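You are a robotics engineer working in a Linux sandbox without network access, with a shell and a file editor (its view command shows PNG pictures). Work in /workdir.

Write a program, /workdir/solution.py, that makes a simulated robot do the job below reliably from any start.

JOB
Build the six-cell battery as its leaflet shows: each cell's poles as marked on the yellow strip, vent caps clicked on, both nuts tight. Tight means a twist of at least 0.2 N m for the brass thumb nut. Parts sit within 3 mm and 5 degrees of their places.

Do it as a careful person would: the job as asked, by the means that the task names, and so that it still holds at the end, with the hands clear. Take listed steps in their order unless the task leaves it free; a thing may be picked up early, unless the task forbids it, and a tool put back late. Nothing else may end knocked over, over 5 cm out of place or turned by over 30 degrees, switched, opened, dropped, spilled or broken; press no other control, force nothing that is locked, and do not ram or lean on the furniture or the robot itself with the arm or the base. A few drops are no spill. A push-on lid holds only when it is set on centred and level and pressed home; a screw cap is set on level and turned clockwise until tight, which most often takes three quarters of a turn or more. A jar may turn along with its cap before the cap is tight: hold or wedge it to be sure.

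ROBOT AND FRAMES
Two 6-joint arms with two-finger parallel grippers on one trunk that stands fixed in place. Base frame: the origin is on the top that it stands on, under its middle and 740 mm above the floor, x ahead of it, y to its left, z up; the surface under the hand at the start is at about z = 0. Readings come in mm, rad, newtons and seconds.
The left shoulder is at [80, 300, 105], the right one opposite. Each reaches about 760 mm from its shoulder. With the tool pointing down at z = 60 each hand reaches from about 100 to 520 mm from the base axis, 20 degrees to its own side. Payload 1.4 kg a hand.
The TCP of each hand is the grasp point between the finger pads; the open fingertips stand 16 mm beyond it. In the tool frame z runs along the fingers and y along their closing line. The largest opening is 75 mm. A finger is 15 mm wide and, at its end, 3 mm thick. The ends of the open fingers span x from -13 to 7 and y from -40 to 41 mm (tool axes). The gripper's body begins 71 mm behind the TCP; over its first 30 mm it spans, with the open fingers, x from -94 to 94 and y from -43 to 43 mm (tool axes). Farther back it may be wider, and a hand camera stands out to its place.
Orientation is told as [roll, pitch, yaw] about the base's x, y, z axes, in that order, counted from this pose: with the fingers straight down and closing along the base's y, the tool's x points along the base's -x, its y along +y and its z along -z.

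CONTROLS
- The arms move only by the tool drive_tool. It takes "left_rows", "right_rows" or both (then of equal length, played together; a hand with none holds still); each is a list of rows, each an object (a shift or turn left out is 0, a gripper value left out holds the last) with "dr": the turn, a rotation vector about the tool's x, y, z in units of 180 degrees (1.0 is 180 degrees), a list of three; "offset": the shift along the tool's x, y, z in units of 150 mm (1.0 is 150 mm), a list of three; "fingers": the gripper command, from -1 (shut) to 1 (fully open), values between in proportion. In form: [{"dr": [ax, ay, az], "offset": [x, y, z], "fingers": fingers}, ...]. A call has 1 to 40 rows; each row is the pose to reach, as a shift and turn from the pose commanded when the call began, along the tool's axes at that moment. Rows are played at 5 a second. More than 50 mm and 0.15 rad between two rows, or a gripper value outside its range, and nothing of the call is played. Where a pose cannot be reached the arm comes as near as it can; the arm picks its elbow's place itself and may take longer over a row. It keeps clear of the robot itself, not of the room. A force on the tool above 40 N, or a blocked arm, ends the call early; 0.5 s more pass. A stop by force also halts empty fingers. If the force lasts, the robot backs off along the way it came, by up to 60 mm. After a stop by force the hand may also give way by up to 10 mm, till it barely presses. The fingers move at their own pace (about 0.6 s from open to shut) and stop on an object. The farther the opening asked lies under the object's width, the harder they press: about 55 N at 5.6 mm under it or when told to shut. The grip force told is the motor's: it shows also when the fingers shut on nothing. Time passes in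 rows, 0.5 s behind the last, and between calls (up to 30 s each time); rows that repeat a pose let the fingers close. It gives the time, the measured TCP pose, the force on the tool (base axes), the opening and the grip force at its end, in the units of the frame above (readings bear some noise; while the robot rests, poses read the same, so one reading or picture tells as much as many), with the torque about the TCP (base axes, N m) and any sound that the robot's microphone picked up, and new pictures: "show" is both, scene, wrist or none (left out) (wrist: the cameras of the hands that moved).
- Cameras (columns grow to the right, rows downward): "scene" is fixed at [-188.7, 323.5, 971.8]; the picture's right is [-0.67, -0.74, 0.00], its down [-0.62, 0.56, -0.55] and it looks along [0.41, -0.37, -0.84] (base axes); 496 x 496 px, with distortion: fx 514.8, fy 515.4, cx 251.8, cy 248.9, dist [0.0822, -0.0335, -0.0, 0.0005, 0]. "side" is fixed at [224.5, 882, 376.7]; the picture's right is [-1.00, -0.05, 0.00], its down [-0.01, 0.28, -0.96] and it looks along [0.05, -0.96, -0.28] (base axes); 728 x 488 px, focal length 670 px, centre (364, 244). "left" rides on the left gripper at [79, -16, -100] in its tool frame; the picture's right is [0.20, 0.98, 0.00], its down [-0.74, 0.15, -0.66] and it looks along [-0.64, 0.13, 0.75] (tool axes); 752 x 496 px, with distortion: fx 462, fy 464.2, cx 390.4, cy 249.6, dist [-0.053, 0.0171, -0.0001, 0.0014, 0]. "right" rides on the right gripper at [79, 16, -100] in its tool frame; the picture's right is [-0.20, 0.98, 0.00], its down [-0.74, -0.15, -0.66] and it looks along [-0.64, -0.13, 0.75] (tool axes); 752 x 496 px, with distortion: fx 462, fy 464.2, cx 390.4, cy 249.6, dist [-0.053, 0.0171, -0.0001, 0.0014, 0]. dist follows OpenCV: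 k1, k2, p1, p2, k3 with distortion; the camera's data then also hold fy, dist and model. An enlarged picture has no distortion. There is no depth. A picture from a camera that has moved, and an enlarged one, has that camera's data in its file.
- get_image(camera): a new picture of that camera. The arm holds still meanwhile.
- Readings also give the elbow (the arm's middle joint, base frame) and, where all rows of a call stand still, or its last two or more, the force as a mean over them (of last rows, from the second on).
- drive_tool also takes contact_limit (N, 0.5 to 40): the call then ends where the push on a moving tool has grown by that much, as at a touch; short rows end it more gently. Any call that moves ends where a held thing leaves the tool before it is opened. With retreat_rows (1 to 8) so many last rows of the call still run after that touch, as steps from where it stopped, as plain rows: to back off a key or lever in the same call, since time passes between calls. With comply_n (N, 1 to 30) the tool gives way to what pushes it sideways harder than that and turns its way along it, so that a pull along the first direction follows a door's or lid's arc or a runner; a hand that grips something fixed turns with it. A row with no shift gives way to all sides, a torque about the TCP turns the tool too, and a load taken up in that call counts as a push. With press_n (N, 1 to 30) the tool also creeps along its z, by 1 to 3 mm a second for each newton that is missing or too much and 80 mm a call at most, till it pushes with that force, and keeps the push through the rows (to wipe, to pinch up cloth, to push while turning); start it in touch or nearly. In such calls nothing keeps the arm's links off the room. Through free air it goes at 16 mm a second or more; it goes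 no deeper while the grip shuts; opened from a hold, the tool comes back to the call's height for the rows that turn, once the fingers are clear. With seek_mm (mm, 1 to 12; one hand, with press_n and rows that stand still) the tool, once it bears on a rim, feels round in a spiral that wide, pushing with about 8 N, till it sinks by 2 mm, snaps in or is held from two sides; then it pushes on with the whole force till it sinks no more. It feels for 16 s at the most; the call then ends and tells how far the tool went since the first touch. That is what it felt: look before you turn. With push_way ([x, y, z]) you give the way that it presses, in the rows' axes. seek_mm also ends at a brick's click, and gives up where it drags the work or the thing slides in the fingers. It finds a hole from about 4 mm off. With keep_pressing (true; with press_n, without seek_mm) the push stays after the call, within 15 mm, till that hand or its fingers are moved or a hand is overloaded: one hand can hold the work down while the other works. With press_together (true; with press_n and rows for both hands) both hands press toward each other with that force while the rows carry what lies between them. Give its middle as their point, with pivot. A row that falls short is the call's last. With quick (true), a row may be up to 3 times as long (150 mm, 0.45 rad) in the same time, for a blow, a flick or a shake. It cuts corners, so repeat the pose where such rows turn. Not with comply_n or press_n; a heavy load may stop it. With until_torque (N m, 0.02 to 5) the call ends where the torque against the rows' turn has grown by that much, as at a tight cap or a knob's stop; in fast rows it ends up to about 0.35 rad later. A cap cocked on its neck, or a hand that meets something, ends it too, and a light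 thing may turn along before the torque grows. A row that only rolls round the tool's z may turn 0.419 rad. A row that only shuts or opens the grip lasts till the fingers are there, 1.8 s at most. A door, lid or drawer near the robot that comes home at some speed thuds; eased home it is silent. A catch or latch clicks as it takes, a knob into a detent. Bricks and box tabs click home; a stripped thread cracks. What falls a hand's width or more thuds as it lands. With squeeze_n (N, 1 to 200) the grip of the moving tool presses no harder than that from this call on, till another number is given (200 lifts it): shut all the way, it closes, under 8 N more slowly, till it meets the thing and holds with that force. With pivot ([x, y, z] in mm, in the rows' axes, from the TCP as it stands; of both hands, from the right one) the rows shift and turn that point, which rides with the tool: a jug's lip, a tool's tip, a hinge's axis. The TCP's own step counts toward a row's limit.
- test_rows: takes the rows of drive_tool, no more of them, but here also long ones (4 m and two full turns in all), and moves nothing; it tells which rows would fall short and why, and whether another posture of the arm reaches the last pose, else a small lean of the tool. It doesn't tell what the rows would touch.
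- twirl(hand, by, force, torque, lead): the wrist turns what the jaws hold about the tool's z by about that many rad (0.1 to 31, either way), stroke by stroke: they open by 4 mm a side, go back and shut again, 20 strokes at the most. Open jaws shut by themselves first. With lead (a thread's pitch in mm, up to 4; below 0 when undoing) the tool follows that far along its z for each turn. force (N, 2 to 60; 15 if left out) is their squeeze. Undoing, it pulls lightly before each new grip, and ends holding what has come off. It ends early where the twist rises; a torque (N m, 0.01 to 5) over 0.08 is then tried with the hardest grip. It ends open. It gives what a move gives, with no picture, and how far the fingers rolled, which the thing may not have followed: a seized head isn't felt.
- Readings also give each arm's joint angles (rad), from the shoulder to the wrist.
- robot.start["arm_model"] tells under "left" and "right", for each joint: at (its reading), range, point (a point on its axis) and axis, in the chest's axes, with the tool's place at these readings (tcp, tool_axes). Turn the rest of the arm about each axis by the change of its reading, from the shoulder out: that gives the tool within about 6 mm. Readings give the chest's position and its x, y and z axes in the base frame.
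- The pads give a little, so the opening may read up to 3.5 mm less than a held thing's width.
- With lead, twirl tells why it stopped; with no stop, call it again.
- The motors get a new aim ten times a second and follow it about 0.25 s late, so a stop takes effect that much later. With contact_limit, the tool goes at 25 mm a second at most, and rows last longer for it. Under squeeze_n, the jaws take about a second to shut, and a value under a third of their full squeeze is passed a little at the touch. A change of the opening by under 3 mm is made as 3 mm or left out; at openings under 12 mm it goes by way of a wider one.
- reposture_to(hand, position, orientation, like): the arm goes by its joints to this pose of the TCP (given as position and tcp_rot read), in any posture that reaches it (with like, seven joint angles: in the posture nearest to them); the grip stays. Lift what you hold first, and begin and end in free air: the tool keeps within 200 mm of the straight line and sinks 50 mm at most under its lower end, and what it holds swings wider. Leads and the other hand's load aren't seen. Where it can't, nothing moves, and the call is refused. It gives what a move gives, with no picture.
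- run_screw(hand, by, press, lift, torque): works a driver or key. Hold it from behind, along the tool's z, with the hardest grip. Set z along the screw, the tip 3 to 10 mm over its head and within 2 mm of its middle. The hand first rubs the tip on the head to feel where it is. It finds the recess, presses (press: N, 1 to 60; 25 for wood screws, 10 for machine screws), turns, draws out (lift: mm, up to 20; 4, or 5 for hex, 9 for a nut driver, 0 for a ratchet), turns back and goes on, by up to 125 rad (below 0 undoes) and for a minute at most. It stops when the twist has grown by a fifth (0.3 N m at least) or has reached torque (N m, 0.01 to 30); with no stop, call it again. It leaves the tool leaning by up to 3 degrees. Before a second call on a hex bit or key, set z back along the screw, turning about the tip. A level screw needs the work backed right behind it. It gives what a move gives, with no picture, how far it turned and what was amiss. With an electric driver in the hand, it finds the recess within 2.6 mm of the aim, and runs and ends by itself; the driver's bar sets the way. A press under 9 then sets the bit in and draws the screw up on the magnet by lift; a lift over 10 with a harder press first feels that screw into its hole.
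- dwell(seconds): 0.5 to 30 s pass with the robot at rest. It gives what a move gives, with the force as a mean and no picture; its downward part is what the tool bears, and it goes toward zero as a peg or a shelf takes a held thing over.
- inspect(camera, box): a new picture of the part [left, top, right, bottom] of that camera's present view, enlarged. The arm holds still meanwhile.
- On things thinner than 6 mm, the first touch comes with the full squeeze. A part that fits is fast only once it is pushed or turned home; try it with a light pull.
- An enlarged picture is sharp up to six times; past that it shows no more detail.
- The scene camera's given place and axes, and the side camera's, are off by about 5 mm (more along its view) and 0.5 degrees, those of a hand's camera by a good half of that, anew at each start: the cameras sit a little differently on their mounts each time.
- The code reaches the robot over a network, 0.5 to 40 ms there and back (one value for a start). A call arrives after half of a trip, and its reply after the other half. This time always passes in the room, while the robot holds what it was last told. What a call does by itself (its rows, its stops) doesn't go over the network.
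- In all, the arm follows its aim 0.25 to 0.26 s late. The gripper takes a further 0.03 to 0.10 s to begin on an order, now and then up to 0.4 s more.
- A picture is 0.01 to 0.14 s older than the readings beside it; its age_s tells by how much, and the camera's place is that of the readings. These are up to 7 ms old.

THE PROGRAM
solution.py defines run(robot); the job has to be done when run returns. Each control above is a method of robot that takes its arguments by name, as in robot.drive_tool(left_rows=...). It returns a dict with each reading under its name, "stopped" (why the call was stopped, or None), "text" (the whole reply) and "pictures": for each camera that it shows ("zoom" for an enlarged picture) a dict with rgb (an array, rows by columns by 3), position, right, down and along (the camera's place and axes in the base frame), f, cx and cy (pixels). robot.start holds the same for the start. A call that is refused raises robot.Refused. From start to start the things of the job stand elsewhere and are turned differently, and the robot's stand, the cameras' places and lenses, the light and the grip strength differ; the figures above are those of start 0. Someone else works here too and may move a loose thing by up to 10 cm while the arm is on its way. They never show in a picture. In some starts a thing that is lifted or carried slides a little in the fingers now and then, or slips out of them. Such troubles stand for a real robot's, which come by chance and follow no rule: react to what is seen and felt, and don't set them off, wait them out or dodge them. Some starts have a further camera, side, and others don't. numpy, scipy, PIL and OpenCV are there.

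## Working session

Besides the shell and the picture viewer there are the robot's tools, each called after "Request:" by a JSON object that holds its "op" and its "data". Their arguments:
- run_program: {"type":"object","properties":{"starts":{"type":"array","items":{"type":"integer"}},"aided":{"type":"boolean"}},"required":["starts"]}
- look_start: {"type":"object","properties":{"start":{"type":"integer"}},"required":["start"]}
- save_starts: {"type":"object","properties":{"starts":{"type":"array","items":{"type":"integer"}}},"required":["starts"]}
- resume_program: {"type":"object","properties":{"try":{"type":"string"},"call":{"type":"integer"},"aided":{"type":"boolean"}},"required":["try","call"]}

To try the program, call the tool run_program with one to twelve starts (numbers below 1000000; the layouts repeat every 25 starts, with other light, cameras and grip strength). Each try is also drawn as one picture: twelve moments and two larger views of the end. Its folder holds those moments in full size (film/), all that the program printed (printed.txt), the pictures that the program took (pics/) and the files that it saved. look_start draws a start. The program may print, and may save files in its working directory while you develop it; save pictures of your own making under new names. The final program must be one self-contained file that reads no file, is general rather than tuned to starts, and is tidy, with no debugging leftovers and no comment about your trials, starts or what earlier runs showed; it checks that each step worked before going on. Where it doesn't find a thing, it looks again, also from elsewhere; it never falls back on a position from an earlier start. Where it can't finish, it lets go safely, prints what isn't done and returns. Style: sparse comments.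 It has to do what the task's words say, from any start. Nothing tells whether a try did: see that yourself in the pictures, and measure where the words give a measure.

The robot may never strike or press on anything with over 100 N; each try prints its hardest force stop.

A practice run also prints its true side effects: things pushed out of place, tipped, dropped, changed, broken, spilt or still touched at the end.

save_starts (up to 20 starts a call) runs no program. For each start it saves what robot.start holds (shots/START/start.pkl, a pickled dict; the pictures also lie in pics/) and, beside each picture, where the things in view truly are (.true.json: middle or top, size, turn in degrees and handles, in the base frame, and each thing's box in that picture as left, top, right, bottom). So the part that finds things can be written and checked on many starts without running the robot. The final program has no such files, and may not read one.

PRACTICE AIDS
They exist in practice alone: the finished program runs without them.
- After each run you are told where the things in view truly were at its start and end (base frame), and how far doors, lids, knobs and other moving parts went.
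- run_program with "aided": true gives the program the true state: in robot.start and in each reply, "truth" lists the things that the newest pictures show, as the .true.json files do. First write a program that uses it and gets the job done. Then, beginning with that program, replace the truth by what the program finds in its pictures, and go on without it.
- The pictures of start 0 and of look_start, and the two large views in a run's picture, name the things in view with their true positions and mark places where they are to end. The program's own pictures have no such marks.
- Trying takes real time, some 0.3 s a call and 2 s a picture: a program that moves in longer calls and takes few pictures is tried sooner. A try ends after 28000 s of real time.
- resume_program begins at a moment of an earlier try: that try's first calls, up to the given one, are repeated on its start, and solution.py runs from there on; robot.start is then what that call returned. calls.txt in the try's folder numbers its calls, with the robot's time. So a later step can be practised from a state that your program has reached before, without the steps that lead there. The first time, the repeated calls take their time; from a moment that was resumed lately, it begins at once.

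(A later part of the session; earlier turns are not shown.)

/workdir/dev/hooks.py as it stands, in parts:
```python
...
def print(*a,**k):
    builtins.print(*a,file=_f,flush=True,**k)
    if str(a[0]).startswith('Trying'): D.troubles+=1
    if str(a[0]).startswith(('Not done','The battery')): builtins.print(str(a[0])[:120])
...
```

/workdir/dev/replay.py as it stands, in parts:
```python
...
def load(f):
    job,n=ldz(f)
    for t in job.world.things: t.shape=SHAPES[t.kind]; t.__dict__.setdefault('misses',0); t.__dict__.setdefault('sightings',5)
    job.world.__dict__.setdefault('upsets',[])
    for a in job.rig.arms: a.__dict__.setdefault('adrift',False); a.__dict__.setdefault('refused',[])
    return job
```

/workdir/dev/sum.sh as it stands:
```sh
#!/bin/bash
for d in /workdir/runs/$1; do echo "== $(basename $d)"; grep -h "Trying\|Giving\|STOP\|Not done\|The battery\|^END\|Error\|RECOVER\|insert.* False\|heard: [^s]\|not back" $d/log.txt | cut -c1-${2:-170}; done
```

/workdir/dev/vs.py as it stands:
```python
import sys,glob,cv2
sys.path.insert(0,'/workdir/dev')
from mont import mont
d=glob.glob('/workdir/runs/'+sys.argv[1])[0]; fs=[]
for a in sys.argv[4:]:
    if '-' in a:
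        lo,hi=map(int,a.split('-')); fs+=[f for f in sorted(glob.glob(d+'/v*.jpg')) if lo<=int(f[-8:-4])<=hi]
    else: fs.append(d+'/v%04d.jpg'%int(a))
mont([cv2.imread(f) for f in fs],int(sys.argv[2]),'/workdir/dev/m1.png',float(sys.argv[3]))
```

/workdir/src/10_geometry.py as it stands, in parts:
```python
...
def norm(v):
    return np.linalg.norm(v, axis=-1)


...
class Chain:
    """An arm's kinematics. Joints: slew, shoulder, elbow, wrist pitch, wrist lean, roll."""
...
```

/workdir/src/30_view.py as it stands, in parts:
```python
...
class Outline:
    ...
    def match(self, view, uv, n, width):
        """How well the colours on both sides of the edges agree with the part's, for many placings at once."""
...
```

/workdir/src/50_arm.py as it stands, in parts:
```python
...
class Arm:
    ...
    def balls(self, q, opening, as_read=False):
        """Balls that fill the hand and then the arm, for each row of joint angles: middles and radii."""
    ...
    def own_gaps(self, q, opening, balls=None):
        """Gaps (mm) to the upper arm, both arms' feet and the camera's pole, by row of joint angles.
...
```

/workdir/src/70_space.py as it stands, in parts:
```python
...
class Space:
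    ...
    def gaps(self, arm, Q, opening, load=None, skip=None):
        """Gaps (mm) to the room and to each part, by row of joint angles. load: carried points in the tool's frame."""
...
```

```bash
cd /workdir; dev/sum.sh '045*' 150; for d in runs/045*; do echo $d; grep -h "wring\|SCREW" $d/log.txt | tail -7 | cut -c1-130; done | tail -50; ls runs/045_start176 | grep -v "^v\|^job"
```

```text
== 045_start175
   STOP 73 stopped in row 5 (left hand): the held thing left the tool; the commanded pose is now the measured one
Trying again: the left arm was stopped: stopped in row 5 (left hand): the held thing left the tool; the commanded pose is now the measured one
RECOVER 73 125.7 [('left', array([370., 122., 189.]), 0.0)]
  insert 407-416 0.4s vent cap 6 False off [1.11 4.34 1.82 0.  ] rel [-1.08 -0.22  4.34] F [1.2 1.2 2. ] q [ 0.93  0.36  1.41  1.12 -0.3  -0.84]
   STOP 482 stopped in row 11 (right hand): the held thing left the tool; the commanded pose is now the measured one
   SOUND 482 heard: thud
Trying again: the right arm was stopped: stopped in row 11 (right hand): the held thing left the tool; the commanded pose is now the measured one
RECOVER 482 789.1 [('right', array([ 233., -311.,  212.]), 0.0)]
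The battery is built.
END 991 1717.5 real 2719
== 045_start176
   STOP 122 stopped in row 6 (left hand): the held thing left the tool; the commanded pose is now the measured one
Trying again: the left arm was stopped: stopped in row 6 (left hand): the held thing left the tool; the commanded pose is now the measured one
RECOVER 122 209.0 [('left', array([541., 117., 169.]), 0.0)]
  insert 392-451 1.6s vent cap 4 False off [5.48 2.82 1.26 0.  ] rel [1.89 5.15 2.8 ] F [-0.5 -1.9  1.9] q [ 0.59 -0.47  2.35  0.46 -0.42 -0.39]
  insert 453-490 1.5s vent cap 4 False off [3.75 2.32 1.68 0.  ] rel [3.74 0.19 2.33] F [-2.1 -1.6  3.7] q [ 0.51 -0.5   2.37  0.43 -0.27 -0.24]
  insert 492-552 1.6s vent cap 4 False off [5.21 2.69 1.98 0.  ] rel [5.07 1.18 2.71] F [ 2.6 -0.7  3.7] q [ 0.51 -0.49  2.35  0.46 -0.28 -0.29]
  insert 554-609 1.5s vent cap 4 False off [ 1.35 10.63  1.28  0.  ] rel [ 1.19  0.61 10.63] F [ 0.2  0.3 10.5] q [ 0.52 -0.51  2.34  0.48 -0.27 -0.28
  insert 611-666 1.7s vent cap 4 False off [1.26 9.57 2.22 0.  ] rel [0.33 1.25 9.57] F [-0.5 -1.3 10. ] q [ 0.55 -0.48  2.32  0.51 -0.34 -0.33]
  insert 668-726 2.9s vent cap 4 False off [3.11 2.51 0.48 0.  ] rel [ 1.98 -2.37  2.53] F [ 0.1 -0.3  5.3] q [ 0.61 -0.45  2.33  0.49 -0.52 -0.54]
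  insert 728-783 1.4s vent cap 4 False off [1.43 8.23 1.51 0.  ] rel [-0.71  1.3   8.22] F [ 0.8  0.3 10.9] q [ 0.53 -0.53  2.35  0.48 -0.29 -0.27]
Trying again: vent cap 4 does not go in
RECOVER 785 1016.2 [('right', array([ 327., -198.,  134.]), 14.0)]
  insert 792-847 1.5s vent cap 4 False off [ 2.04 11.02  1.2   0.  ] rel [ 0.82  1.91 11.01] F [0.  0.1 8.5] q [ 0.53 -0.52  2.35  0.46 -0.3  -0.3 ]
   STOP 908 stopped in row 2 (right hand): the arm was blocked; the commanded pose is now the measured one
Trying again: the right arm was stopped: stopped in row 2 (right hand): the arm was blocked; the commanded pose is now the measured one
RECOVER 908 1133.9 [('right', array([ 335., -198.,  125.]), 14.0)]
  insert 938-952 0.5s vent cap 4 False off [1.   4.81 1.93 0.  ] rel [-1.01 -0.1   4.81] F [1.8 1.2 6.6] q [ 0.47 -0.24  2.09  0.75 -0.27 -0.45]
Trying again: no way to take the cap as it now lies
RECOVER 969 1225.2 [('right', array([ 144., -392.,   80.]), 37.6)]
Trying again: the right arm fell short of its aim
RECOVER 974 1234.4 [('right', array([ 133., -384.,   41.]), 37.6)]
Trying again: the right arm fell short of its aim
RECOVER 975 1235.2 [('right', array([ 134., -384.,   41.]), 37.6)]
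The battery is built.
END 1589 2310.7 real 3427
== 045_start178
  insert 565-576 1.0s the cover False off [ 1.33 19.06  0.51  0.15] rel [-1.34 -0.12 19.06] F [ 0.5 -1.2  3.1] q [0.65 0.27 1.31 1.19 0.42 0.83]
The battery is built.
END 944 1574.5 real 2499
== 045_start187
The battery is built.
END 980 1657.2 real 2717
== 045_start188
  insert 366-377 0.4s vent cap 1 False off [0.77 1.56 2.21 0.  ] rel [-0.7   0.32  1.56] F [ 0.5 -1.9  1.2] q [ 1.25  0.25  1.79  1.08 -0.73  1.66]
  insert 379-394 0.5s vent cap 1 False off [1.68 1.82 1.42 0.  ] rel [-1.17 -1.21  1.82] F [-0.3  0.2  3.4] q [ 1.24  0.25  1.79  1.08 -0.72  1.65]
  insert 396-403 0.4s vent cap 1 False off [1.28 5.37 2.16 0.  ] rel [-1.28  0.01  5.37] F [0.1 0.4 6.5] q [ 1.24  0.23  1.79  1.09 -0.69  1.69]
The battery is built.
END 950 1559.5 real 2567
== 045_start189
The battery is built.
END 869 1509.9 real 2492
runs/045_start175
  wring 860-869 0.1s torque 0.06 h 0.42 [ 9  5 10  9  6]
  wring 870-895 0.2s torque 0.20 h 0.06 [ 8 12 19 17 17 17 18 16 21 14 18 21 21 20 21 18 21 23 20 20]
  wring 896-948 0.3s torque 0.58 h -0.20 [21 20 21 24 25 22 22 23 23 24 25 27 25 26 28 30 26 31 30 29 31 29 34 36 34 29 34 38 38 3
SCREW thumb nut 1 None 949 1653.7
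  wring 956-970 0.1s torque 0.59 h -0.45 [16 18 20 52 47 40 38 40 54 65]
SCREW thumb nut 2 None 971 1689.1
  wring 981-988 0.0s torque 0.65 h -0.26 [31 37 58 72]
runs/045_start176
  wring 1422-1457 0.2s torque 0.51 h -0.07 [ 9 17 23 23 18 31 26 28 33 31 29 30 32 34 34 31 37 40 41 43 44 45 46 42 51 47 44 45 45
SCREW thumb nut 1 None 1458 2153.6
  wring 1465-1494 0.2s torque 0.22 h 0.62 [11 18 23 21 26 25 23 24 27 23 27 22 22 26 26 25 27 28 27 26 25 30 25 22]
  wring 1496-1558 0.4s torque 0.43 h -0.04 [27 26 27 27 26 26 28 30 27 25 25 28 31 34 32 32 28 30 33 32 33 31 35 35 32 35 36 36 37
  wring 1559-1573 0.1s torque 0.51 h -0.25 [45 47 46 48 46 51 47 52 48 49 54]
SCREW thumb nut 2 None 1574 2287.2
  wring 1580-1585 0.0s torque 0.53 h 0.19 [51 54]
runs/045_start178
  wring 851-874 0.1s torque 0.32 h -0.60 [ 9 12 14 20 21 22 26 22 25 23 24 25 25 29 32 29 31 32]
  wring 875-904 0.1s torque 0.50 h -0.76 [30 29 29 39 34 38 34 40 35 37 39 40 36 41 43 44 45 49 47 48 49 38 42 46 49 51]
SCREW thumb nut 1 None 905 1506.1
  wring 912-917 0.1s torque 0.16 h 1.09 [16]
  wring 918-925 0.0s torque 0.64 h 0.81 [20 57 70]
SCREW thumb nut 2 None 926 1545.7
  wring 934-940 0.0s torque 0.56 h -0.53 [35 52 61]
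runs/045_start187
  wring 838-863 0.2s torque 0.43 h -0.65 [14 12 18 24 29 27 27 30 30 33 32 34 37 35 40 36 43 39 41 45]
  wring 864-878 0.1s torque 0.51 h -0.64 [44 43 44 47 48 50 46 47 45 54 51]
SCREW thumb nut 1 None 879 1530.6
  wring 887-911 0.2s torque 0.28 h 0.77 [17 17 16 22 23 29 28 30 23 30 27 29 27 30 28 29 30 29 28]
  wring 913-963 0.3s torque 0.61 h 0.23 [29 29 29 31 31 30 35 35 34 36 32 40 32 33 34 34 40 34 36 36 41 37 42 37 44 39 40 41 46 39
SCREW thumb nut 2 None 964 1630.5
  wring 971-976 0.0s torque 0.56 h -0.45 [48 64]
runs/045_start188
  wring 846-856 0.1s torque 0.04 h 0.24 [4 7 5 5 5 4]
  wring 857-867 0.1s torque 0.25 h -0.31 [ 7  6 10 12 15 25]
  wring 868-896 0.1s torque 0.52 h -0.27 [22 21 22 29 24 27 32 29 30 34 36 35 37 35 39 39 42 42 41 45 46 50 48 52 52]
SCREW thumb nut 1 None 897 1492.8
  wring 904-934 0.2s torque 0.54 h -0.20 [34 33 31 36 36 36 37 35 40 37 39 44 39 41 41 42 44 45 44 50 48 47 48 46 51 56]
SCREW thumb nut 2 None 935 1536.9
  wring 941-946 0.0s torque 0.63 h -0.45 [61 65]
runs/045_start189
  wring 763-773 0.1s torque 0.09 h -0.03 [ 8 11  5  4  7  9]
  wring 774-789 0.1s torque 0.27 h -0.42 [ 9 13 18 16 22 22 22 24 27 27]
  wring 790-829 0.2s torque 0.51 h -0.52 [23 25 22 23 25 25 35 29 30 30 26 32 32 30 34 38 41 38 42 40 41 41 40 42 39 46 37 39 47 4
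SCREW thumb nut 1 None 830 1449.0
  wring 838-851 0.1s torque 0.53 h 0.53 [41 42 42 46 46 47 47 53 53]
SCREW thumb nut 2 None 852 1478.7
  wring 859-865 0.0s torque 0.54 h -0.33 [41 49 59]
calls.txt
end.pkl
film
film.png
log.pkl
log.txt
pics
printed.txt
solution.py
tints.npy
```

View /workdir/runs/045_start176/film.png

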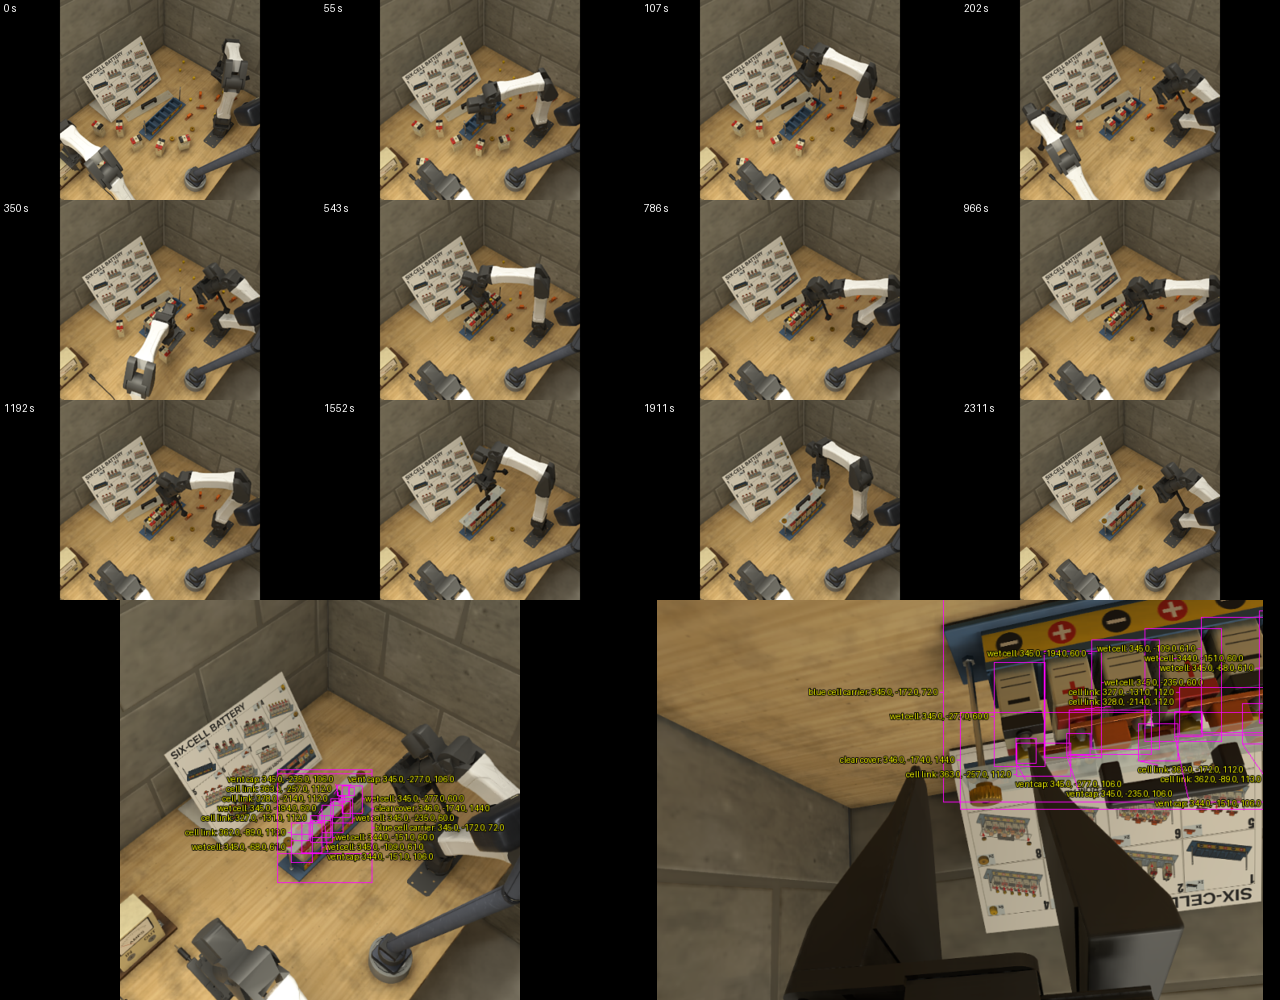

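```bash
cd /workdir; export OMP_NUM_THREADS=1; awk '/^ADVANCE 3[78]/{f=1} f{print; n++} n>32{exit}' runs/045_start176/log.txt | cut -c1-170; python3 dev/t20.py runs/045_start176 391 425 | cut -c1-200; cat dev/t20.py; sed -n '1,85p;119,200p' src/50_arm.py
```

```text
ADVANCE 372 t=615 cpu=103 done 10 things 22
  choose 372-372 1.1s cost 4.1 right cap at [ 527. -599.] -> ['vent cap 2', 'vent cap 4']
   look 374 W cap=90
   look 376 W cap=86
   settle 376 2 [-5.5 -1.5 -3.9  0.7  2.1  2.3] -> [-1.6 -0.9  3.   0.8 -0.5  1. ] True
   settle 379 6 [ 2.9 -1.7  2.8 -0.2 -1.1 -0.1] -> [-0.9 -0.4 -0.1  1.  -0.2  0.3] True
  hold 386-386 0.0s w 14.0 q [-0.42  1.06  0.71  1.08 -0.73 -1.22]
   look 388 W cap=94
  take 372-388 1.0s w 14.0 in hand [10.01 -0.42 21.85] [-0.75 -0.   -0.66]
   look 390 W car=64 cov!70 cel=69 cel=67 cel=64 cel=87 cap=72
   look 392 W car=46 cov!65 cel=82 cap=90
   settle 392 12 [-1.9 -2.7 -3.7 -0.3 -0.1  2.5] -> [-0.8 -0.7 -0.8  0.6 -0.6  2.7] False
   look 405 W car=49 cov!69 cel=72 cap=78
   settle 405 0 [-1.5  0.6 -0.7  0.7 -0.4  5. ] -> [-1.5  0.6 -0.7  0.7 -0.4  5. ] False
   settle 405 12 [-1.5  0.6 -0.7  0.7 -0.4  5. ] -> [-1.3 -0.9 -1.4  0.4 -0.3  4.7] False
   look 418 W car=52 cov!73 cel=76 cap=76
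   settle 418 0 [-1.9 -0.5 -1.5  0.6 -0.   6. ] -> [-1.9 -0.5 -1.5  0.6 -0.   6. ] False
   settle 418 12 [-1.9 -0.5 -1.5  0.6 -0.   6. ] -> [-1.6 -0.7 -1.2  0.4 -0.2  6.2] False
   look 431 W car=57 cov!71 cel=65 cap=78
   settle 431 0 [-1.6 -1.4 -0.8  0.4 -0.1  8. ] -> [-1.6 -1.4 -0.8  0.4 -0.1  8. ] False
   settle 431 12 [-1.6 -1.4 -0.8  0.4 -0.1  8. ] -> [-1.6 -1.  -0.9  1.  -0.3  6.4] False
   look 444 W car=46 cov!79 cel=71 cap=83
  insert 392-451 1.6s vent cap 4 False off [5.48 2.82 1.26 0.  ] rel [1.89 5.15 2.8 ] F [-0.5 -1.9  1.9] q [ 0.59 -0.47  2.35  0.46 -0.42 -0.39]
   look 453 W car!34 cov!58 cel=77 cap=82
   settle 453 11 [ 0.  -4.2 -2.4  0.2 -0.6 -0.7] -> [-0.7  0.1 -0.6  0.9 -0.7  0.6] True
   look 465 W car=72 cov!15 cel=69 cap=82
   settle 465 0 [-2.5  0.7 -0.5  1.1 -0.6 -0.3] -> [-2.5  0.7 -0.5  1.1 -0.6 -0.3] False
   settle 465 7 [-2.5  0.7 -0.5  1.1 -0.6 -0.3] -> [-0.6 -0.1 -1.1  0.2 -0.8  0.6] True
   look 473 W car=69 cov!35 cel=67 cap=84
   settle 473 0 [-2.1  0.3 -0.3  0.2 -0.8  0.1] -> [-2.1  0.3 -0.3  0.2 -0.8  0.1] False
   settle 473 4 [-2.1  0.3 -0.3  0.2 -0.8  0.1] -> [-0.4 -0.  -0.5  0.9 -0.8 -1. ] True
   look 478 W car=77 cov!0 cel=75 cap=74
   settle 478 0 [-1.8  0.  -0.3  0.9 -0.9 -1.4] -> [-1.8  0.  -0.3  0.9 -0.9 -1.4] False
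391 647 r 11 q [ 0.58 -0.5   2.34  0.46 -0.42 -0.41] cmd-q [ -2. -11.  11.  -7.   6.   7.] F [0.1 0.8 2.3] w 14.0
393 648 r 2 q [ 0.58 -0.49  2.35  0.46 -0.42 -0.38] cmd-q [ 0.  9.  4. 21.  2. 13.] F [1.  0.8 0.7] w 14.0
394 649 r 2 q [ 0.58 -0.5   2.35  0.46 -0.42 -0.37] cmd-q [  3. -11.   5.  18.   1.   8.] F [ 0.9  2.1 -0.8] w 14.0
395 650 r 2 q [ 0.58 -0.49  2.35  0.46 -0.43 -0.38] cmd-q [  2.   8.   3.  20.   3. -12.] F [0.5 0.  1.8] w 14.0
396 651 r 2 q [ 0.58 -0.5   2.35  0.46 -0.43 -0.37] cmd-q [  1. -10.   4.  21.   1.  13.] F [1.6 0.1 0. ] w 14.0
397 652 r 2 q [ 0.58 -0.49  2.35  0.47 -0.45 -0.42] cmd-q [  5.   7.   3.  23. -11. -17.] F [-0.3 -0.7  0.1] w 14.0
398 653 r 2 q [ 0.58 -0.5   2.34  0.47 -0.45 -0.44] cmd-q [  6.  -7.   5.  16.   0. -15.] F [1. 1. 0.] w 14.0
399 654 r 2 q [ 0.58 -0.49  2.35  0.47 -0.45 -0.43] cmd-q [ 5. 11.  1. 16. 17.  8.] F [-0.2 -1.   0.6] w 14.0
400 655 r 2 q [ 0.58 -0.49  2.35  0.47 -0.43 -0.39] cmd-q [ 5.  5.  4. 11. 18. 11.] F [-0.1  0.1  0.8] w 14.0
401 656 r 2 q [ 0.58 -0.49  2.35  0.46 -0.44 -0.41] cmd-q [  3.   3.   3.  23.  11. -18.] F [ 1.2 -2.3 -1.2] w 14.0
402 657 r 2 q [ 0.58 -0.49  2.35  0.47 -0.44 -0.4 ] cmd-q [ 4.  1.  4. 23.  7. 13.] F [1.1 1.  0.6] w 14.0
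403 658 r 2 q [ 0.59 -0.49  2.35  0.47 -0.44 -0.41] cmd-q [ 2. -0.  4. 27. 10. -9.] F [ 0.3 -1.1 -0.3] w 14.0
404 658 r 2 q [ 0.58 -0.49  2.35  0.47 -0.44 -0.41] cmd-q [ 5.  1.  3. 31.  3. 13.] F [ 0.8 -0.9 -0.4] w 14.0
406 660 r 2 q [ 0.59 -0.49  2.35  0.47 -0.44 -0.43] cmd-q [  4.   0.   3.  24.   7. -20.] F [ 0.8 -0.9  0. ] w 14.0
407 661 r 2 q [ 0.58 -0.49  2.35  0.47 -0.44 -0.44] cmd-q [  6.   1.   3.  28.   6. -20.] F [1.  0.3 0.2] w 14.0
408 662 r 2 q [ 0.58 -0.49  2.35  0.47 -0.44 -0.46] cmd-q [  6.   1.   2.  32.   4. -16.] F [ 1.4  0.5 -0.4] w 14.0
409 663 r 2 q [ 0.58 -0.49  2.35  0.46 -0.42 -0.38] cmd-q [ 7. -0.  4. 22. 11. 18.] F [ 1.3  0.4 -0.5] w 14.0
410 664 r 2 q [ 0.59 -0.49  2.34  0.46 -0.42 -0.37] cmd-q [  2. -10.   5.  33.   7.  18.] F [ 2.1  2.2 -0.6] w 14.0
411 664 r 2 q [ 0.58 -0.5   2.35  0.47 -0.43 -0.42] cmd-q [  4.  -4.   3.  26. -13. -16.] F [ 0.7  0.9 -0.5] w 14.0
412 666 r 2 q [ 0.59 -0.49  2.35  0.47 -0.44 -0.41] cmd-q [ 3. -2.  3. 25. -4. 16.] F [1.7 0.9 1. ] w 14.0
413 666 r 2 q [ 0.59 -0.49  2.35  0.47 -0.43 -0.41] cmd-q [ 5. -1.  4. 26. -4.  7.] F [0.6 0.4 0.1] w 14.0
414 667 r 2 q [ 0.59 -0.49  2.35  0.47 -0.44 -0.41] cmd-q [ 4. -0.  3. 24. -0. 14.] F [1.8 0.3 0.1] w 14.0
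415 668 r 2 q [ 0.58 -0.49  2.35  0.47 -0.43 -0.4 ] cmd-q [ 6. -0.  3. 28. -1.  6.] F [ 1.4  0.5 -0.5] w 14.0
416 669 r 2 q [ 0.59 -0.49  2.35  0.47 -0.44 -0.41] cmd-q [  5.   1.   3.  31.   0. -11.] F [ 0.8 -0.2  0.2] w 14.0
417 670 r 2 q [ 0.58 -0.5   2.35  0.47 -0.43 -0.4 ] cmd-q [ 5.  1.  3. 33. -1. 12.] F [ 0.7 -0.2 -0.6] w 14.0
419 672 r 2 q [ 0.58 -0.49  2.35  0.47 -0.43 -0.41] cmd-q [  9.   1.   3.  27.  -2. -21.] F [1.7 0.  0.8] w 14.0
420 672 r 2 q [ 0.58 -0.5   2.35  0.47 -0.43 -0.43] cmd-q [  8.   1.   2.  32.  -0. -20.] F [1.7 0.3 0.6] w 14.0
421 674 r 2 q [ 0.58 -0.49  2.35  0.47 -0.43 -0.44] cmd-q [  4.  -0.   4.  32.   2. -16.] F [ 0.7 -0.4  0.6] w 14.0
422 674 r 2 q [ 0.58 -0.49  2.34  0.47 -0.44 -0.43] cmd-q [ 4. -1.  5. 24.  3. 18.] F [ 0.5  2.1 -0.3] w 14.0
423 675 r 2 q [ 0.58 -0.49  2.34  0.47 -0.43 -0.43] cmd-q [ 6.  0.  4. 27. -0.  6.] F [1.5 0.2 0.5] w 14.0
424 676 r 2 q [ 0.58 -0.49  2.34  0.47 -0.43 -0.43] cmd-q [ 5.  0.  3. 30.  0.  3.] F [0.9 0.8 0.9] w 14.0
425 677 r 2 q [ 0.58 -0.49  2.34  0.47 -0.43 -0.43] cmd-q [ 5.  1.  3. 33.  0.  1.] F [ 1.2  1.1 -0.2] w 14.0
from lib import *
L=ld(sys.argv[1]+'/log.pkl'); lo,hi=int(sys.argv[2]),int(sys.argv[3])
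for d in L:
    if lo<=d['n']<=hi: print(d['n'],'%.0f'%d['t'],d['arm'][0],d['rows'],'q',d['q'].round(3),'cmd-q',((d['C'][-1]-d['q'])*1000).round(),'F',d['F'],'w',d['w'])


# ---------------------------------------------------------------- one arm

PARK = np.array([0, -0.9, 2.1, 1.3, 0, 0])
TUCKED = np.array([-0.4, 1.8, 1.45, 0, 0])  # slews past the pole and the walls


class Arm:
    """Where an arm truly is, as learnt from pictures, and how far its joints trail their commands."""
    STIFF = np.array([80, 80, 80, 10, 10, 10]) * 1000.0
    SLACK = spread(0.5, 0.15)
    MIDDLE = np.array([0, 0.2, 1.3, 1.1, 0, 0])
    FOOT = np.array([[-99, -199, -50, 39, 105, 59.0]])

    def __init__(self, belief, start, name):
        self.name, self.side = name, 1 if name == 'left' else -1
        self.chain = Chain(start['arm_model'][name], start['chest position'])
        self.stand = Frame(belief, pose(self.chain.base), spread((8, 8, 3), (0.7, 0.7, 0.3)))
        self.bend = Numbers(belief, np.diag(np.r_[0.008, 0.008, 0.008, 0.04, 0.04, 0.05, [0.004] * 6] ** 2))
        self.tip = Frame(belief, np.eye(4), spread((0.4, 0.4, 1), 0.15))
        self.slack = Frame(belief, np.eye(4), self.SLACK)
        self.mount = Frame(belief, camera_mount(self.side), spread(2.6, 0.25))
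        self.body = hand_balls(self.side)
        self.band = np.array([6, 15, 14, 13, 11, 10]) * 1e-3
        self.bias = np.zeros(6)
        self.q, self.held, self.opening, self.gripped, self.adrift = None, None, 75.0, 0.0, False
        self.read(start)
        self.first, self.aimed, self.rest, self.perched, self.refused = self.q, self.q.copy(), PARK, [PARK], []

    def read(self, reply):
        get = lambda key: reply[f'{self.name}_{key}']
        roll, pitch, yaw = get('tcp_rot')
        q = self.chain.solve(pose(get('position'), spin(2, yaw) @ spin(1, pitch) @ spin(0, roll) @ DOWN))[0]
        rough = self.chain.joints(get('joint angles'))
        q = q if abs(q - rough).max() < 0.02 else rough
        if self.q is not None and abs(q - self.q).max() > 2e-4:
            keep = np.exp(-norm(q - self.q) / 0.6 - 0.15)
            self.slack.fade(keep)
            self.slack.T = nudge(keep * nudge_of(self.slack.T))
            self.slack.loosen((1 - keep ** 2) * self.SLACK)
        self.q, self.width = q, get('grip_width')
        self.posture = dict(hand=self.name, position=get('position'), orientation=get('tcp_rot'), like=get('joint angles'))
        self.force, self.torque = np.array(get('wrist_force')), np.array(get('wrist_torque'))

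    def bent(self, q):
        return self.bend.value[:6] + self.bend.value[6:] * (q - self.MIDDLE)

    def links(self, q):
        points, T = self.chain.links(q + self.bent(q))
        stand = self.stand.T @ pose(-self.chain.base)
        return move(stand, points), stand @ T @ self.tip.T @ self.slack.T

    def where(self, q=None):
        return self.links(self.q if q is None else q)[1]

    def solve(self, T):
        q, room = self.chain.solve(pose(self.chain.base) @ inv(self.stand.T) @ T @ inv(self.tip.T @ self.slack.T))
        inside = self.chain.room(q)
        q = q - self.bent(q)
        return q, np.minimum(self.chain.room(q), np.where(room < inside, room, 9))

    def guess(self):
        q = self.q + self.bent(self.q)
        J = self.chain.jacobian(q)
        joints = Guess(self.chain.tool(q), np.c_[J, J * (self.q - self.MIDDLE)] @ self.bend.A)
        return self.stand.guess() @ pose(-self.chain.base) @ joints @ self.tip.guess() @ self.slack.guess()

    def camera(self):
        return self.guess() @ self.mount.guess()

    def balls(self, q, opening, as_read=False):
        """Balls that fill the hand and then the arm, for each row of joint angles: middles and radii."""
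        q = np.atleast_2d(q)
        points, T = (self.chain if as_read else self).links(q)
        hand = np.vstack([FINGER_BALLS, FINGER_BALLS * (1, -1, 1, 1), self.body])
        spreading = np.repeat([Y, -Y, 0 * Y], [len(FINGER_BALLS), len(FINGER_BALLS), len(self.body)], 0)
        shoulder, elbow, wrist, knuckle = points[:, :, None]
        ahead = lambda a: (spin(2, q[:, 0]) @ spin(1, a) @ -X)[:, None]
        crank, motor = elbow + 60 * ahead(q[:, 1] + q[:, 2]), ahead(q[:, 1:4].sum(1))
        t = np.linspace(0, 1, 6)[:, None]
        parts = [carry(T, hand[:, :3] + np.reshape(opening, (-1, 1, 1)) / 2 * spreading), knuckle + 62 * motor,
                 (2 * knuckle + wrist) / 3 + 35 * motor, crank + t * (wrist - crank), shoulder + t * (elbow - shoulder)]
        return np.concatenate(parts, 1), np.r_[hand[:, 3], 39, 40, 46, 40, 38, 38, 38, 43, 45, 38, 35, 35, 38, 44]

    def sag(self, q):
        if self.held is None:
            return self.bias
        return self.bias + self.strain(q, Z * WEIGHT[self.held.kind], move(self.held.T, self.held.shape.middle))

    def commands(self, Q):
        """Commands that lead a run of joint angles by each joint's friction."""
        lead, rows = np.clip(self.aimed - self.q - self.sag(self.q), -self.band, self.band), []
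        for before, q in zip([self.q, *Q], Q):
            lead = np.clip(lead + 4 * (q - before), -self.band, self.band)
            rows.append(q + self.sag(q) + lead)
        return np.array(rows)

    def learn_friction(self, moved):
        way = np.sign(moved) * (abs(moved) > 0.003)
        miss = np.clip(self.aimed - self.q - self.sag(self.q) - way * self.band, -0.012, 0.012) * abs(way)
        self.bias = self.bias + 0.3 * miss
        self.band = np.clip(self.band + 0.12 * way * miss, 0.003, 0.03)
        self.adrift |= abs(self.bias).max() > 0.022

    def rows(self, C):
        here = inv(self.chain.tool(self.aimed))
        steps = [nudge_of(here @ T) for T in self.chain.tool(C)]
        fingers = float(np.clip(self.opening / 37.5 - 1, -1, 1))
        return [dict(offset=(s[:3] / 150).tolist(), dr=(s[3:] / np.pi).tolist(), fingers=fingers) for s in steps]

    def lengths(self, Q):
        """The way along rows of joint angles, counted in rows at full speed."""
        T = self.chain.tool(Q)
        cos = (np.einsum('nij,nij->n', T[1:, :3, :3], T[:-1, :3, :3]) - 1) / 2
        mm, rad = norm(np.diff(T[:, :3, 3], axis=0)), np.arccos(np.clip(cos, -1, 1))
        return np.r_[0, np.cumsum(np.maximum.reduce([mm / 42, rad / 0.13, abs(np.diff(Q, axis=0)).max(1) / 0.17]))]

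    def dense(self, Q, step):
        Q = np.vstack([np.linspace(a, b, 6, endpoint=False) for a, b in zip(Q, Q[1:])] + [Q[-1]])
        s = self.lengths(Q)
        return between(np.linspace(0, s[-1], 2 + int(s[-1] / step)), s, Q)

    def paced(self, Q, speed):
        """A path from here, cut into rows, gentle at both ends."""
        Q = self.dense(np.vstack([self.q, Q]), 0.05)
        s = self.lengths(Q)
        for n in range(2, 999):
            steps = np.minimum(np.minimum(0.3 * np.arange(1, n + 1), 0.1 * 1.8 ** np.arange(n)[::-1]), speed)
            if steps.sum() >= s[-1]:
                return between(np.cumsum(steps) * s[-1] / steps.sum(), s, Q)

    def playable(self, C):
        """Commands with rows put in where a step is too long."""
        C = np.vstack([self.aimed, C])
        while (long := np.nonzero(np.diff(self.lengths(C)) > 1.1)[0]).size:
            C = np.insert(C, long + 1, (C[long] + C[long + 1]) / 2, 0)
        return C[1:]

    def levelled(self, Q):
        """A path with the wrist turned so that the held part stays as upright as at its ends."""
        v = spin(2, Q[:, 5]) @ (DOWN @ self.held.T[:3, 2])
        pitch = np.pi - np.arctan2(v[:, 0], norm(v[:, 1:])) - Q[:, 1] - Q[:, 2]
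        level = np.clip(np.c_[pitch, np.arctan2(v[:, 1], v[:, 2])], self.chain.low[3:5] + 0.05, self.chain.high[3:5] - 0.05)
        ends = (Q[:, 3:5] - level)[[0, -1]]
        return np.c_[Q[:, :3], level + np.linspace(*ends, len(Q)), Q[:, 5]]

    def column(self, parts, grasps, rises):
        """Joint angles that hold parts at heights over their poses, leaning outward as little as reach demands.

        Close to the arm's base the line bends outward. Returns the angles and the leans (inf: out of reach), by part and height."""
        T = np.repeat((parts @ grasps)[:, None], len(rises), 1)
        away = (parts[:, None, :3, 3] - self.chain.base) * (1, 1, 0)
        straight = np.where(grasps[..., 2, 3:] > 50, 42, 21)
        lift = np.outer(rises, Z) + unit(away) * np.clip(1.5 * (rises - straight), 0, np.maximum(130 - norm(away), 0))[..., None]
        across = unit(T[..., :3, 1] * (1, 1, 0))
        between_fingers = unit(away) - across * (unit(away) * across).sum(-1, keepdims=True)
        lift += between_fingers * (np.minimum(rises, 21) * np.clip((105 - norm(away)) / 30, 0, 0.8) * (straight < 42))[..., None]
        T[..., :3, 3] += lift
        pivot = parts[:, None, :3, 3] + lift
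        out = T[..., :3, 3] - T[..., :3, :3] @ self.chain.TIP - self.chain.base
        facing = spin(2, np.arctan2(out[..., 1], out[..., 0]))
        Q, leans = np.zeros(T.shape[:2] + (6,)), np.full(T.shape[:2], np.inf)
        for angle in np.r_[0:12:1.5, 12:50:3] * DEG:
            left = np.isinf(leans)
            if left.any():
                R, Tl = facing[left] @ turn(-Y * angle) @ facing[left].swapaxes(1, 2), T[left]
```

```bash
cd /workdir; export OMP_NUM_THREADS=1; cat > dev/t82.py <<'E'
from replay import *
job=load('runs/045_start176/job0372.pkl'); a=job.rig.arms[1]
print(a.chain.low,a.chain.high)
L=pickle.load(open('runs/045_start176/log.pkl','rb'))
for e in L:
    if e['n'] in (391,404,417,440,455,460,470,480,500,520,560,580,620,680,740,800,850,900,906,907,908,940,945):
        q=e['C'][-1]; P,r=a.balls(q,14.,True); P=P[0]
        hand,sh,up=P[:-14],P[-6],P[-1]-P[-6]
        t=np.clip((hand-sh)@up/Chain.UPPER**2,0,1); d=norm(hand-sh-t[:,None]*up)-r[:-14]; i=d.argmin()
        print(e['n'],e['q'].round(3),((q-e['q'])*1000).round(),a.own_gaps(q[None],14.),job.space.gaps(a,q,14.)[0].min(),'ball',i,r[i],'t %.2f d %.0f'%(t[i],d[i]),'F',e['F'],e['Tq'])
E
PYTHONPATH=$PYTHONPATH:dev python3 dev/t82.py; grep -n "def hand_balls" -A22 src/20_shapes.py; sed -n '905,909p' runs/045_start176/calls.txt;  python3 dev/vs.py 045_start176 3 0.55 405 431 465
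```

```text
[-2.58 -1.54  0.03 -1.54 -1.54 -2.06] [3.02 2.06 3.05 1.54 1.54 2.06]
391 [ 0.58 -0.5   2.34  0.46 -0.42 -0.41] [ -2. -11.  11.  -7.   6.   7.] [98.6] 12.772761952350319 ball 87 21.0 t 0.00 d 151 F [0.1 0.8 2.3] [-0.01  0.01 -0.04]
404 [ 0.58 -0.49  2.35  0.47 -0.44 -0.41] [ 5.  1.  3. 31.  3. 13.] [91.37] 4.060892975650732 ball 87 21.0 t 0.00 d 144 F [ 0.8 -0.9 -0.4] [ 0.05 -0.05 -0.04]
417 [ 0.58 -0.5   2.35  0.47 -0.43 -0.4 ] [ 5.  1.  3. 33. -1. 12.] [91.01] 4.15677231309782 ball 87 21.0 t 0.00 d 143 F [ 0.7 -0.2 -0.6] [ 0.04 -0.06 -0.04]
440 [ 0.58 -0.49  2.35  0.47 -0.43 -0.38] [ 6.  0.  4. 24. -1. 16.] [89.3] 5.342995512668753 ball 87 21.0 t 0.00 d 142 F [1.8 0.8 1.4] [ 0.   -0.03 -0.04]
455 [ 0.51 -0.53  2.37  0.43 -0.27 -0.26] [  2.  11.  -2.  31. -29.  -5.] [81.59] 3.8232116987223304 ball 87 21.0 t 0.00 d 134 F [-0.1  0.5 -0.1] [0.   0.01 0.05]
460 [ 0.51 -0.53  2.37  0.44 -0.28 -0.27] [  3.   1.   1.  31.   6. -20.] [81.88] 4.420650018438583 ball 87 21.0 t 0.00 d 134 F [ 1.  -0.9 -0.1] [ 0.01 -0.07  0.04]
470 [ 0.51 -0.53  2.37  0.44 -0.27 -0.24] [  8.  -3.   3.  36.   2. -20.] [77.67] 4.3800081156335 ball 87 21.0 t 0.00 d 130 F [ 1.6  0.1 -0.2] [-0.04 -0.07  0.05]
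480 [ 0.51 -0.54  2.37  0.45 -0.28 -0.27] [  6.  -4.   2.  40.   6. -18.] [78.58] 3.6910372577793167 ball 87 21.0 t 0.00 d 131 F [ 2.6 -0.4  0.1] [ 0.03 -0.03  0.02]
500 [ 0.52 -0.54  2.36  0.46 -0.28 -0.29] [ 7.  1.  2. 50. 23. 12.] [75.66] 2.806265737669997 ball 87 21.0 t 0.00 d 127 F [ 2.5  0.3 -0.4] [ 0.03 -0.02 -0.03]
520 [ 0.51 -0.53  2.36  0.45 -0.25 -0.22] [  9.   6.   2.  71.  13. -20.] [69.73] 3.052835229519957 ball 87 21.0 t 0.00 d 121 F [ 0.7 -0.8  0.6] [-0.04 -0.07  0.04]
560 [ 0.52 -0.53  2.36  0.46 -0.28 -0.28] [  7.  -1.   3.  67.  27. -27.] [75.11] 1.3732430790468868 ball 87 21.0 t 0.00 d 127 F [ 2.1 -0.8 -0.3] [ 0.   -0.08  0.03]
620 [ 0.53 -0.53  2.35  0.46 -0.29 -0.26] [ 7. 18. 12. 83.  4. 13.] [65.89] -1.7473884580439005 ball 87 21.0 t 0.00 d 118 F [-1.2  0.   3.2] [-0.03  0.04 -0.04]
680 [ 0.52 -0.52  2.35  0.46 -0.31 -0.3 ] [ 6. 23. 22. 79.  5. 16.] [67.82] -3.712995410864835 ball 87 21.0 t 0.00 d 120 F [-0.3  0.7  5.7] [-0.01  0.05 -0.06]
740 [ 0.52 -0.52  2.34  0.49 -0.27 -0.28] [ 8. 17. 17. 88. 13. 13.] [63.6] -0.5491598284649378 ball 87 21.0 t 0.00 d 115 F [-1.3 -0.9  4.4] [ 0.01  0.02 -0.05]
800 [ 0.53 -0.53  2.36  0.45 -0.31 -0.3 ] [-4. 15. -2. 48.  6. -7.] [81.34] 1.716166017144043 ball 87 21.0 t 0.00 d 133 F [-1.3 -1.2  1.5] [0.   0.   0.04]
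850 [ 0.52 -0.54  2.37  0.44 -0.28 -0.23] [-7. 25. 11. 71.  5. 20.] [64.28] -3.4565895293821995 ball 87 21.0 t 0.00 d 116 F [-0.9  0.1  3.3] [ 0.    0.08 -0.03]
900 [ 0.52 -0.51  2.34  0.47 -0.31 -0.32] [ -0.  23.  14.  81.   3. -11.] [74.7] -3.189551359839868 ball 87 21.0 t 0.00 d 126 F [-1.3 -0.7  4. ] [-0.04  0.02  0.04]
906 [ 0.53 -0.46  2.34  0.48 -0.31 -0.32] [ -5.  52.  66. 225.  32.   6.] [35.89] 19.059924341153813 ball 87 21.0 t 0.00 d 86 F [ 2.5  0.5 11.6] [ 0.08 -0.16  0.  ]
907 [ 0.53 -0.46  2.34  0.48 -0.31 -0.32] [ -2.  68.  86. 283.  46.   6.] [23.11] 19.944576817351997 ball 87 21.0 t 0.00 d 72 F [ 1.4  0.  14.7] [ 0.07 -0.19  0.03]
908 [ 0.53 -0.46  2.33  0.47 -0.32 -0.32] [  0.  94. 115. 352.  75.  -2.] [12.28] 12.278466443739328 ball 87 21.0 t 0.00 d 60 F [ 0.6 -1.3  2.5] [-0.06  0.01 -0.02]
940 [ 0.47 -0.26  2.08  0.74 -0.26 -0.39] [ -0. -15.   4. -11.   0.   7.] [117.53] 10.665089507053352 ball 87 21.0 t 0.07 d 169 F [1.6 1.  1.3] [ 0.01  0.05 -0.02]
270:def hand_balls(side):
271-    rails = [beads((x, -34, -74, 15), (x, 34, -74, 15)) for x in (-76, -44, -12)]
272-    return np.vstack(rails + [beads((-44, 0, -105, 34), (-44, 0, -190, 34)), [(-78, 0, -98, 20)],
273-                              beads((-5, -4 * side, -120, 11), (62, -14 * side, -110, 10)), [(85, -17 * side, -107, 21)]])
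274-
275-
276-POLE_BALLS = beads((-2, 0, 15, 60), (-5, 0, 85, 44), (-150, 0, 620, 32))
277-
278-
279-def pole_gaps(P):
280-    x, y, z = np.moveaxis(P, -1, 0)
281-    return np.hypot(x - np.interp(z, (85, 620), (-4, -150)), y) - np.interp(z, (30, 80, 300), (64, 40, 22))
905 1130.5 s drive_tool
906 1131.5 s drive_tool
907 1132.5 s drive_tool
908 1133.9 s drive_tool
909 1135.9 s drive_tool
```

View /workdir/dev/m1.png

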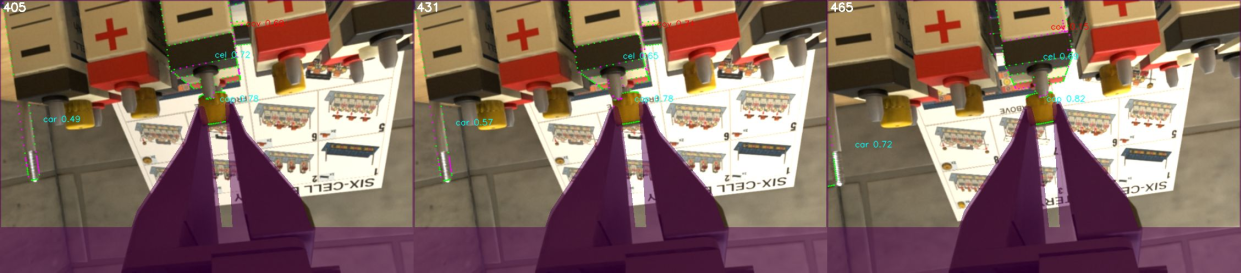

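```bash
cd /workdir; cat > dev/t83.py <<'E'
import glob,re,numpy as np,collections
S=collections.defaultdict(list)
for f in sorted(glob.glob('runs/03[2467]_*/log.txt')+glob.glob('runs/04[45]_*/log.txt')+glob.glob('runs/04[6-9]_*/log.txt')+glob.glob('runs/05*/log.txt')):
    tilt=None; n=0; calls=0
    for l in open(f):
        if l.startswith('  take'):
            v=np.array(re.findall(r'\[([^\]]*)\]',l)[1].split(),float); tilt=-np.degrees(np.arctan2(v[0],-v[2])); n=0; calls=0
        m=re.match(r'  insert (\d+)-(\d+) \S+ (\w+ ?\w*).* (True|False) off',l)
        if m and tilt is not None:
            k='cap' if 'cap' in l else 'cell' if 'cell' in l else 'link' if 'link' in l else 'nut' if 'nut' in l else 'cover'
            calls+=int(m[2])-int(m[1])
            if m[4]=='False': n+=1
            else: S[k].append((tilt,n,calls)); tilt=None
for k,v in S.items():
    v=np.array(v); print(k)
    for lo,hi in ((-90,-37),(-37,-22),(-22,-7),(-7,15),(15,31),(31,37),(37,42),(42,46),(46,90)):
        s=v[(v[:,0]>=lo)&(v[:,0]<hi)]
        if len(s): print('   ',lo,hi,'n',len(s),'first try %.2f'%(s[:,1]==0).mean(),'fails',s[s[:,1]>0,1].astype(int),'calls %.0f'%s[:,2].mean())
E
python3 dev/t83.py
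```

```text
cell
    -37 -22 n 1 first try 1.00 fails [] calls 6
    -7 15 n 20 first try 1.00 fails [] calls 8
    15 31 n 172 first try 0.99 fails [1] calls 8
    31 37 n 3 first try 1.00 fails [] calls 8
    42 46 n 4 first try 1.00 fails [] calls 13
    46 90 n 2 first try 0.50 fails [3] calls 20
cap
    -90 -37 n 1 first try 0.00 fails [3] calls 45
    -37 -22 n 5 first try 1.00 fails [] calls 10
    -22 -7 n 2 first try 1.00 fails [] calls 8
    -7 15 n 32 first try 1.00 fails [] calls 11
    15 31 n 110 first try 0.97 fails [1 1 1] calls 10
    31 37 n 21 first try 0.81 fails [1 1 2 1] calls 14
    37 42 n 4 first try 1.00 fails [] calls 12
    42 46 n 6 first try 1.00 fails [] calls 9
    46 90 n 1 first try 0.00 fails [5] calls 54
link
    -37 -22 n 1 first try 1.00 fails [] calls 7
    -22 -7 n 2 first try 1.00 fails [] calls 6
    -7 15 n 12 first try 1.00 fails [] calls 8
    15 31 n 73 first try 1.00 fails [] calls 8
    31 37 n 20 first try 0.95 fails [1] calls 8
    37 42 n 1 first try 1.00 fails [] calls 8
cover
    -22 -7 n 1 first try 1.00 fails [] calls 9
    15 31 n 14 first try 0.86 fails [5 1] calls 14
    37 42 n 5 first try 1.00 fails [] calls 11
nut
    -7 15 n 1 first try 1.00 fails [] calls 6
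    15 31 n 30 first try 1.00 fails [] calls 11
    31 37 n 6 first try 1.00 fails [] calls 7
    37 42 n 2 first try 1.00 fails [] calls 6
    42 46 n 1 first try 1.00 fails [] calls 8
```

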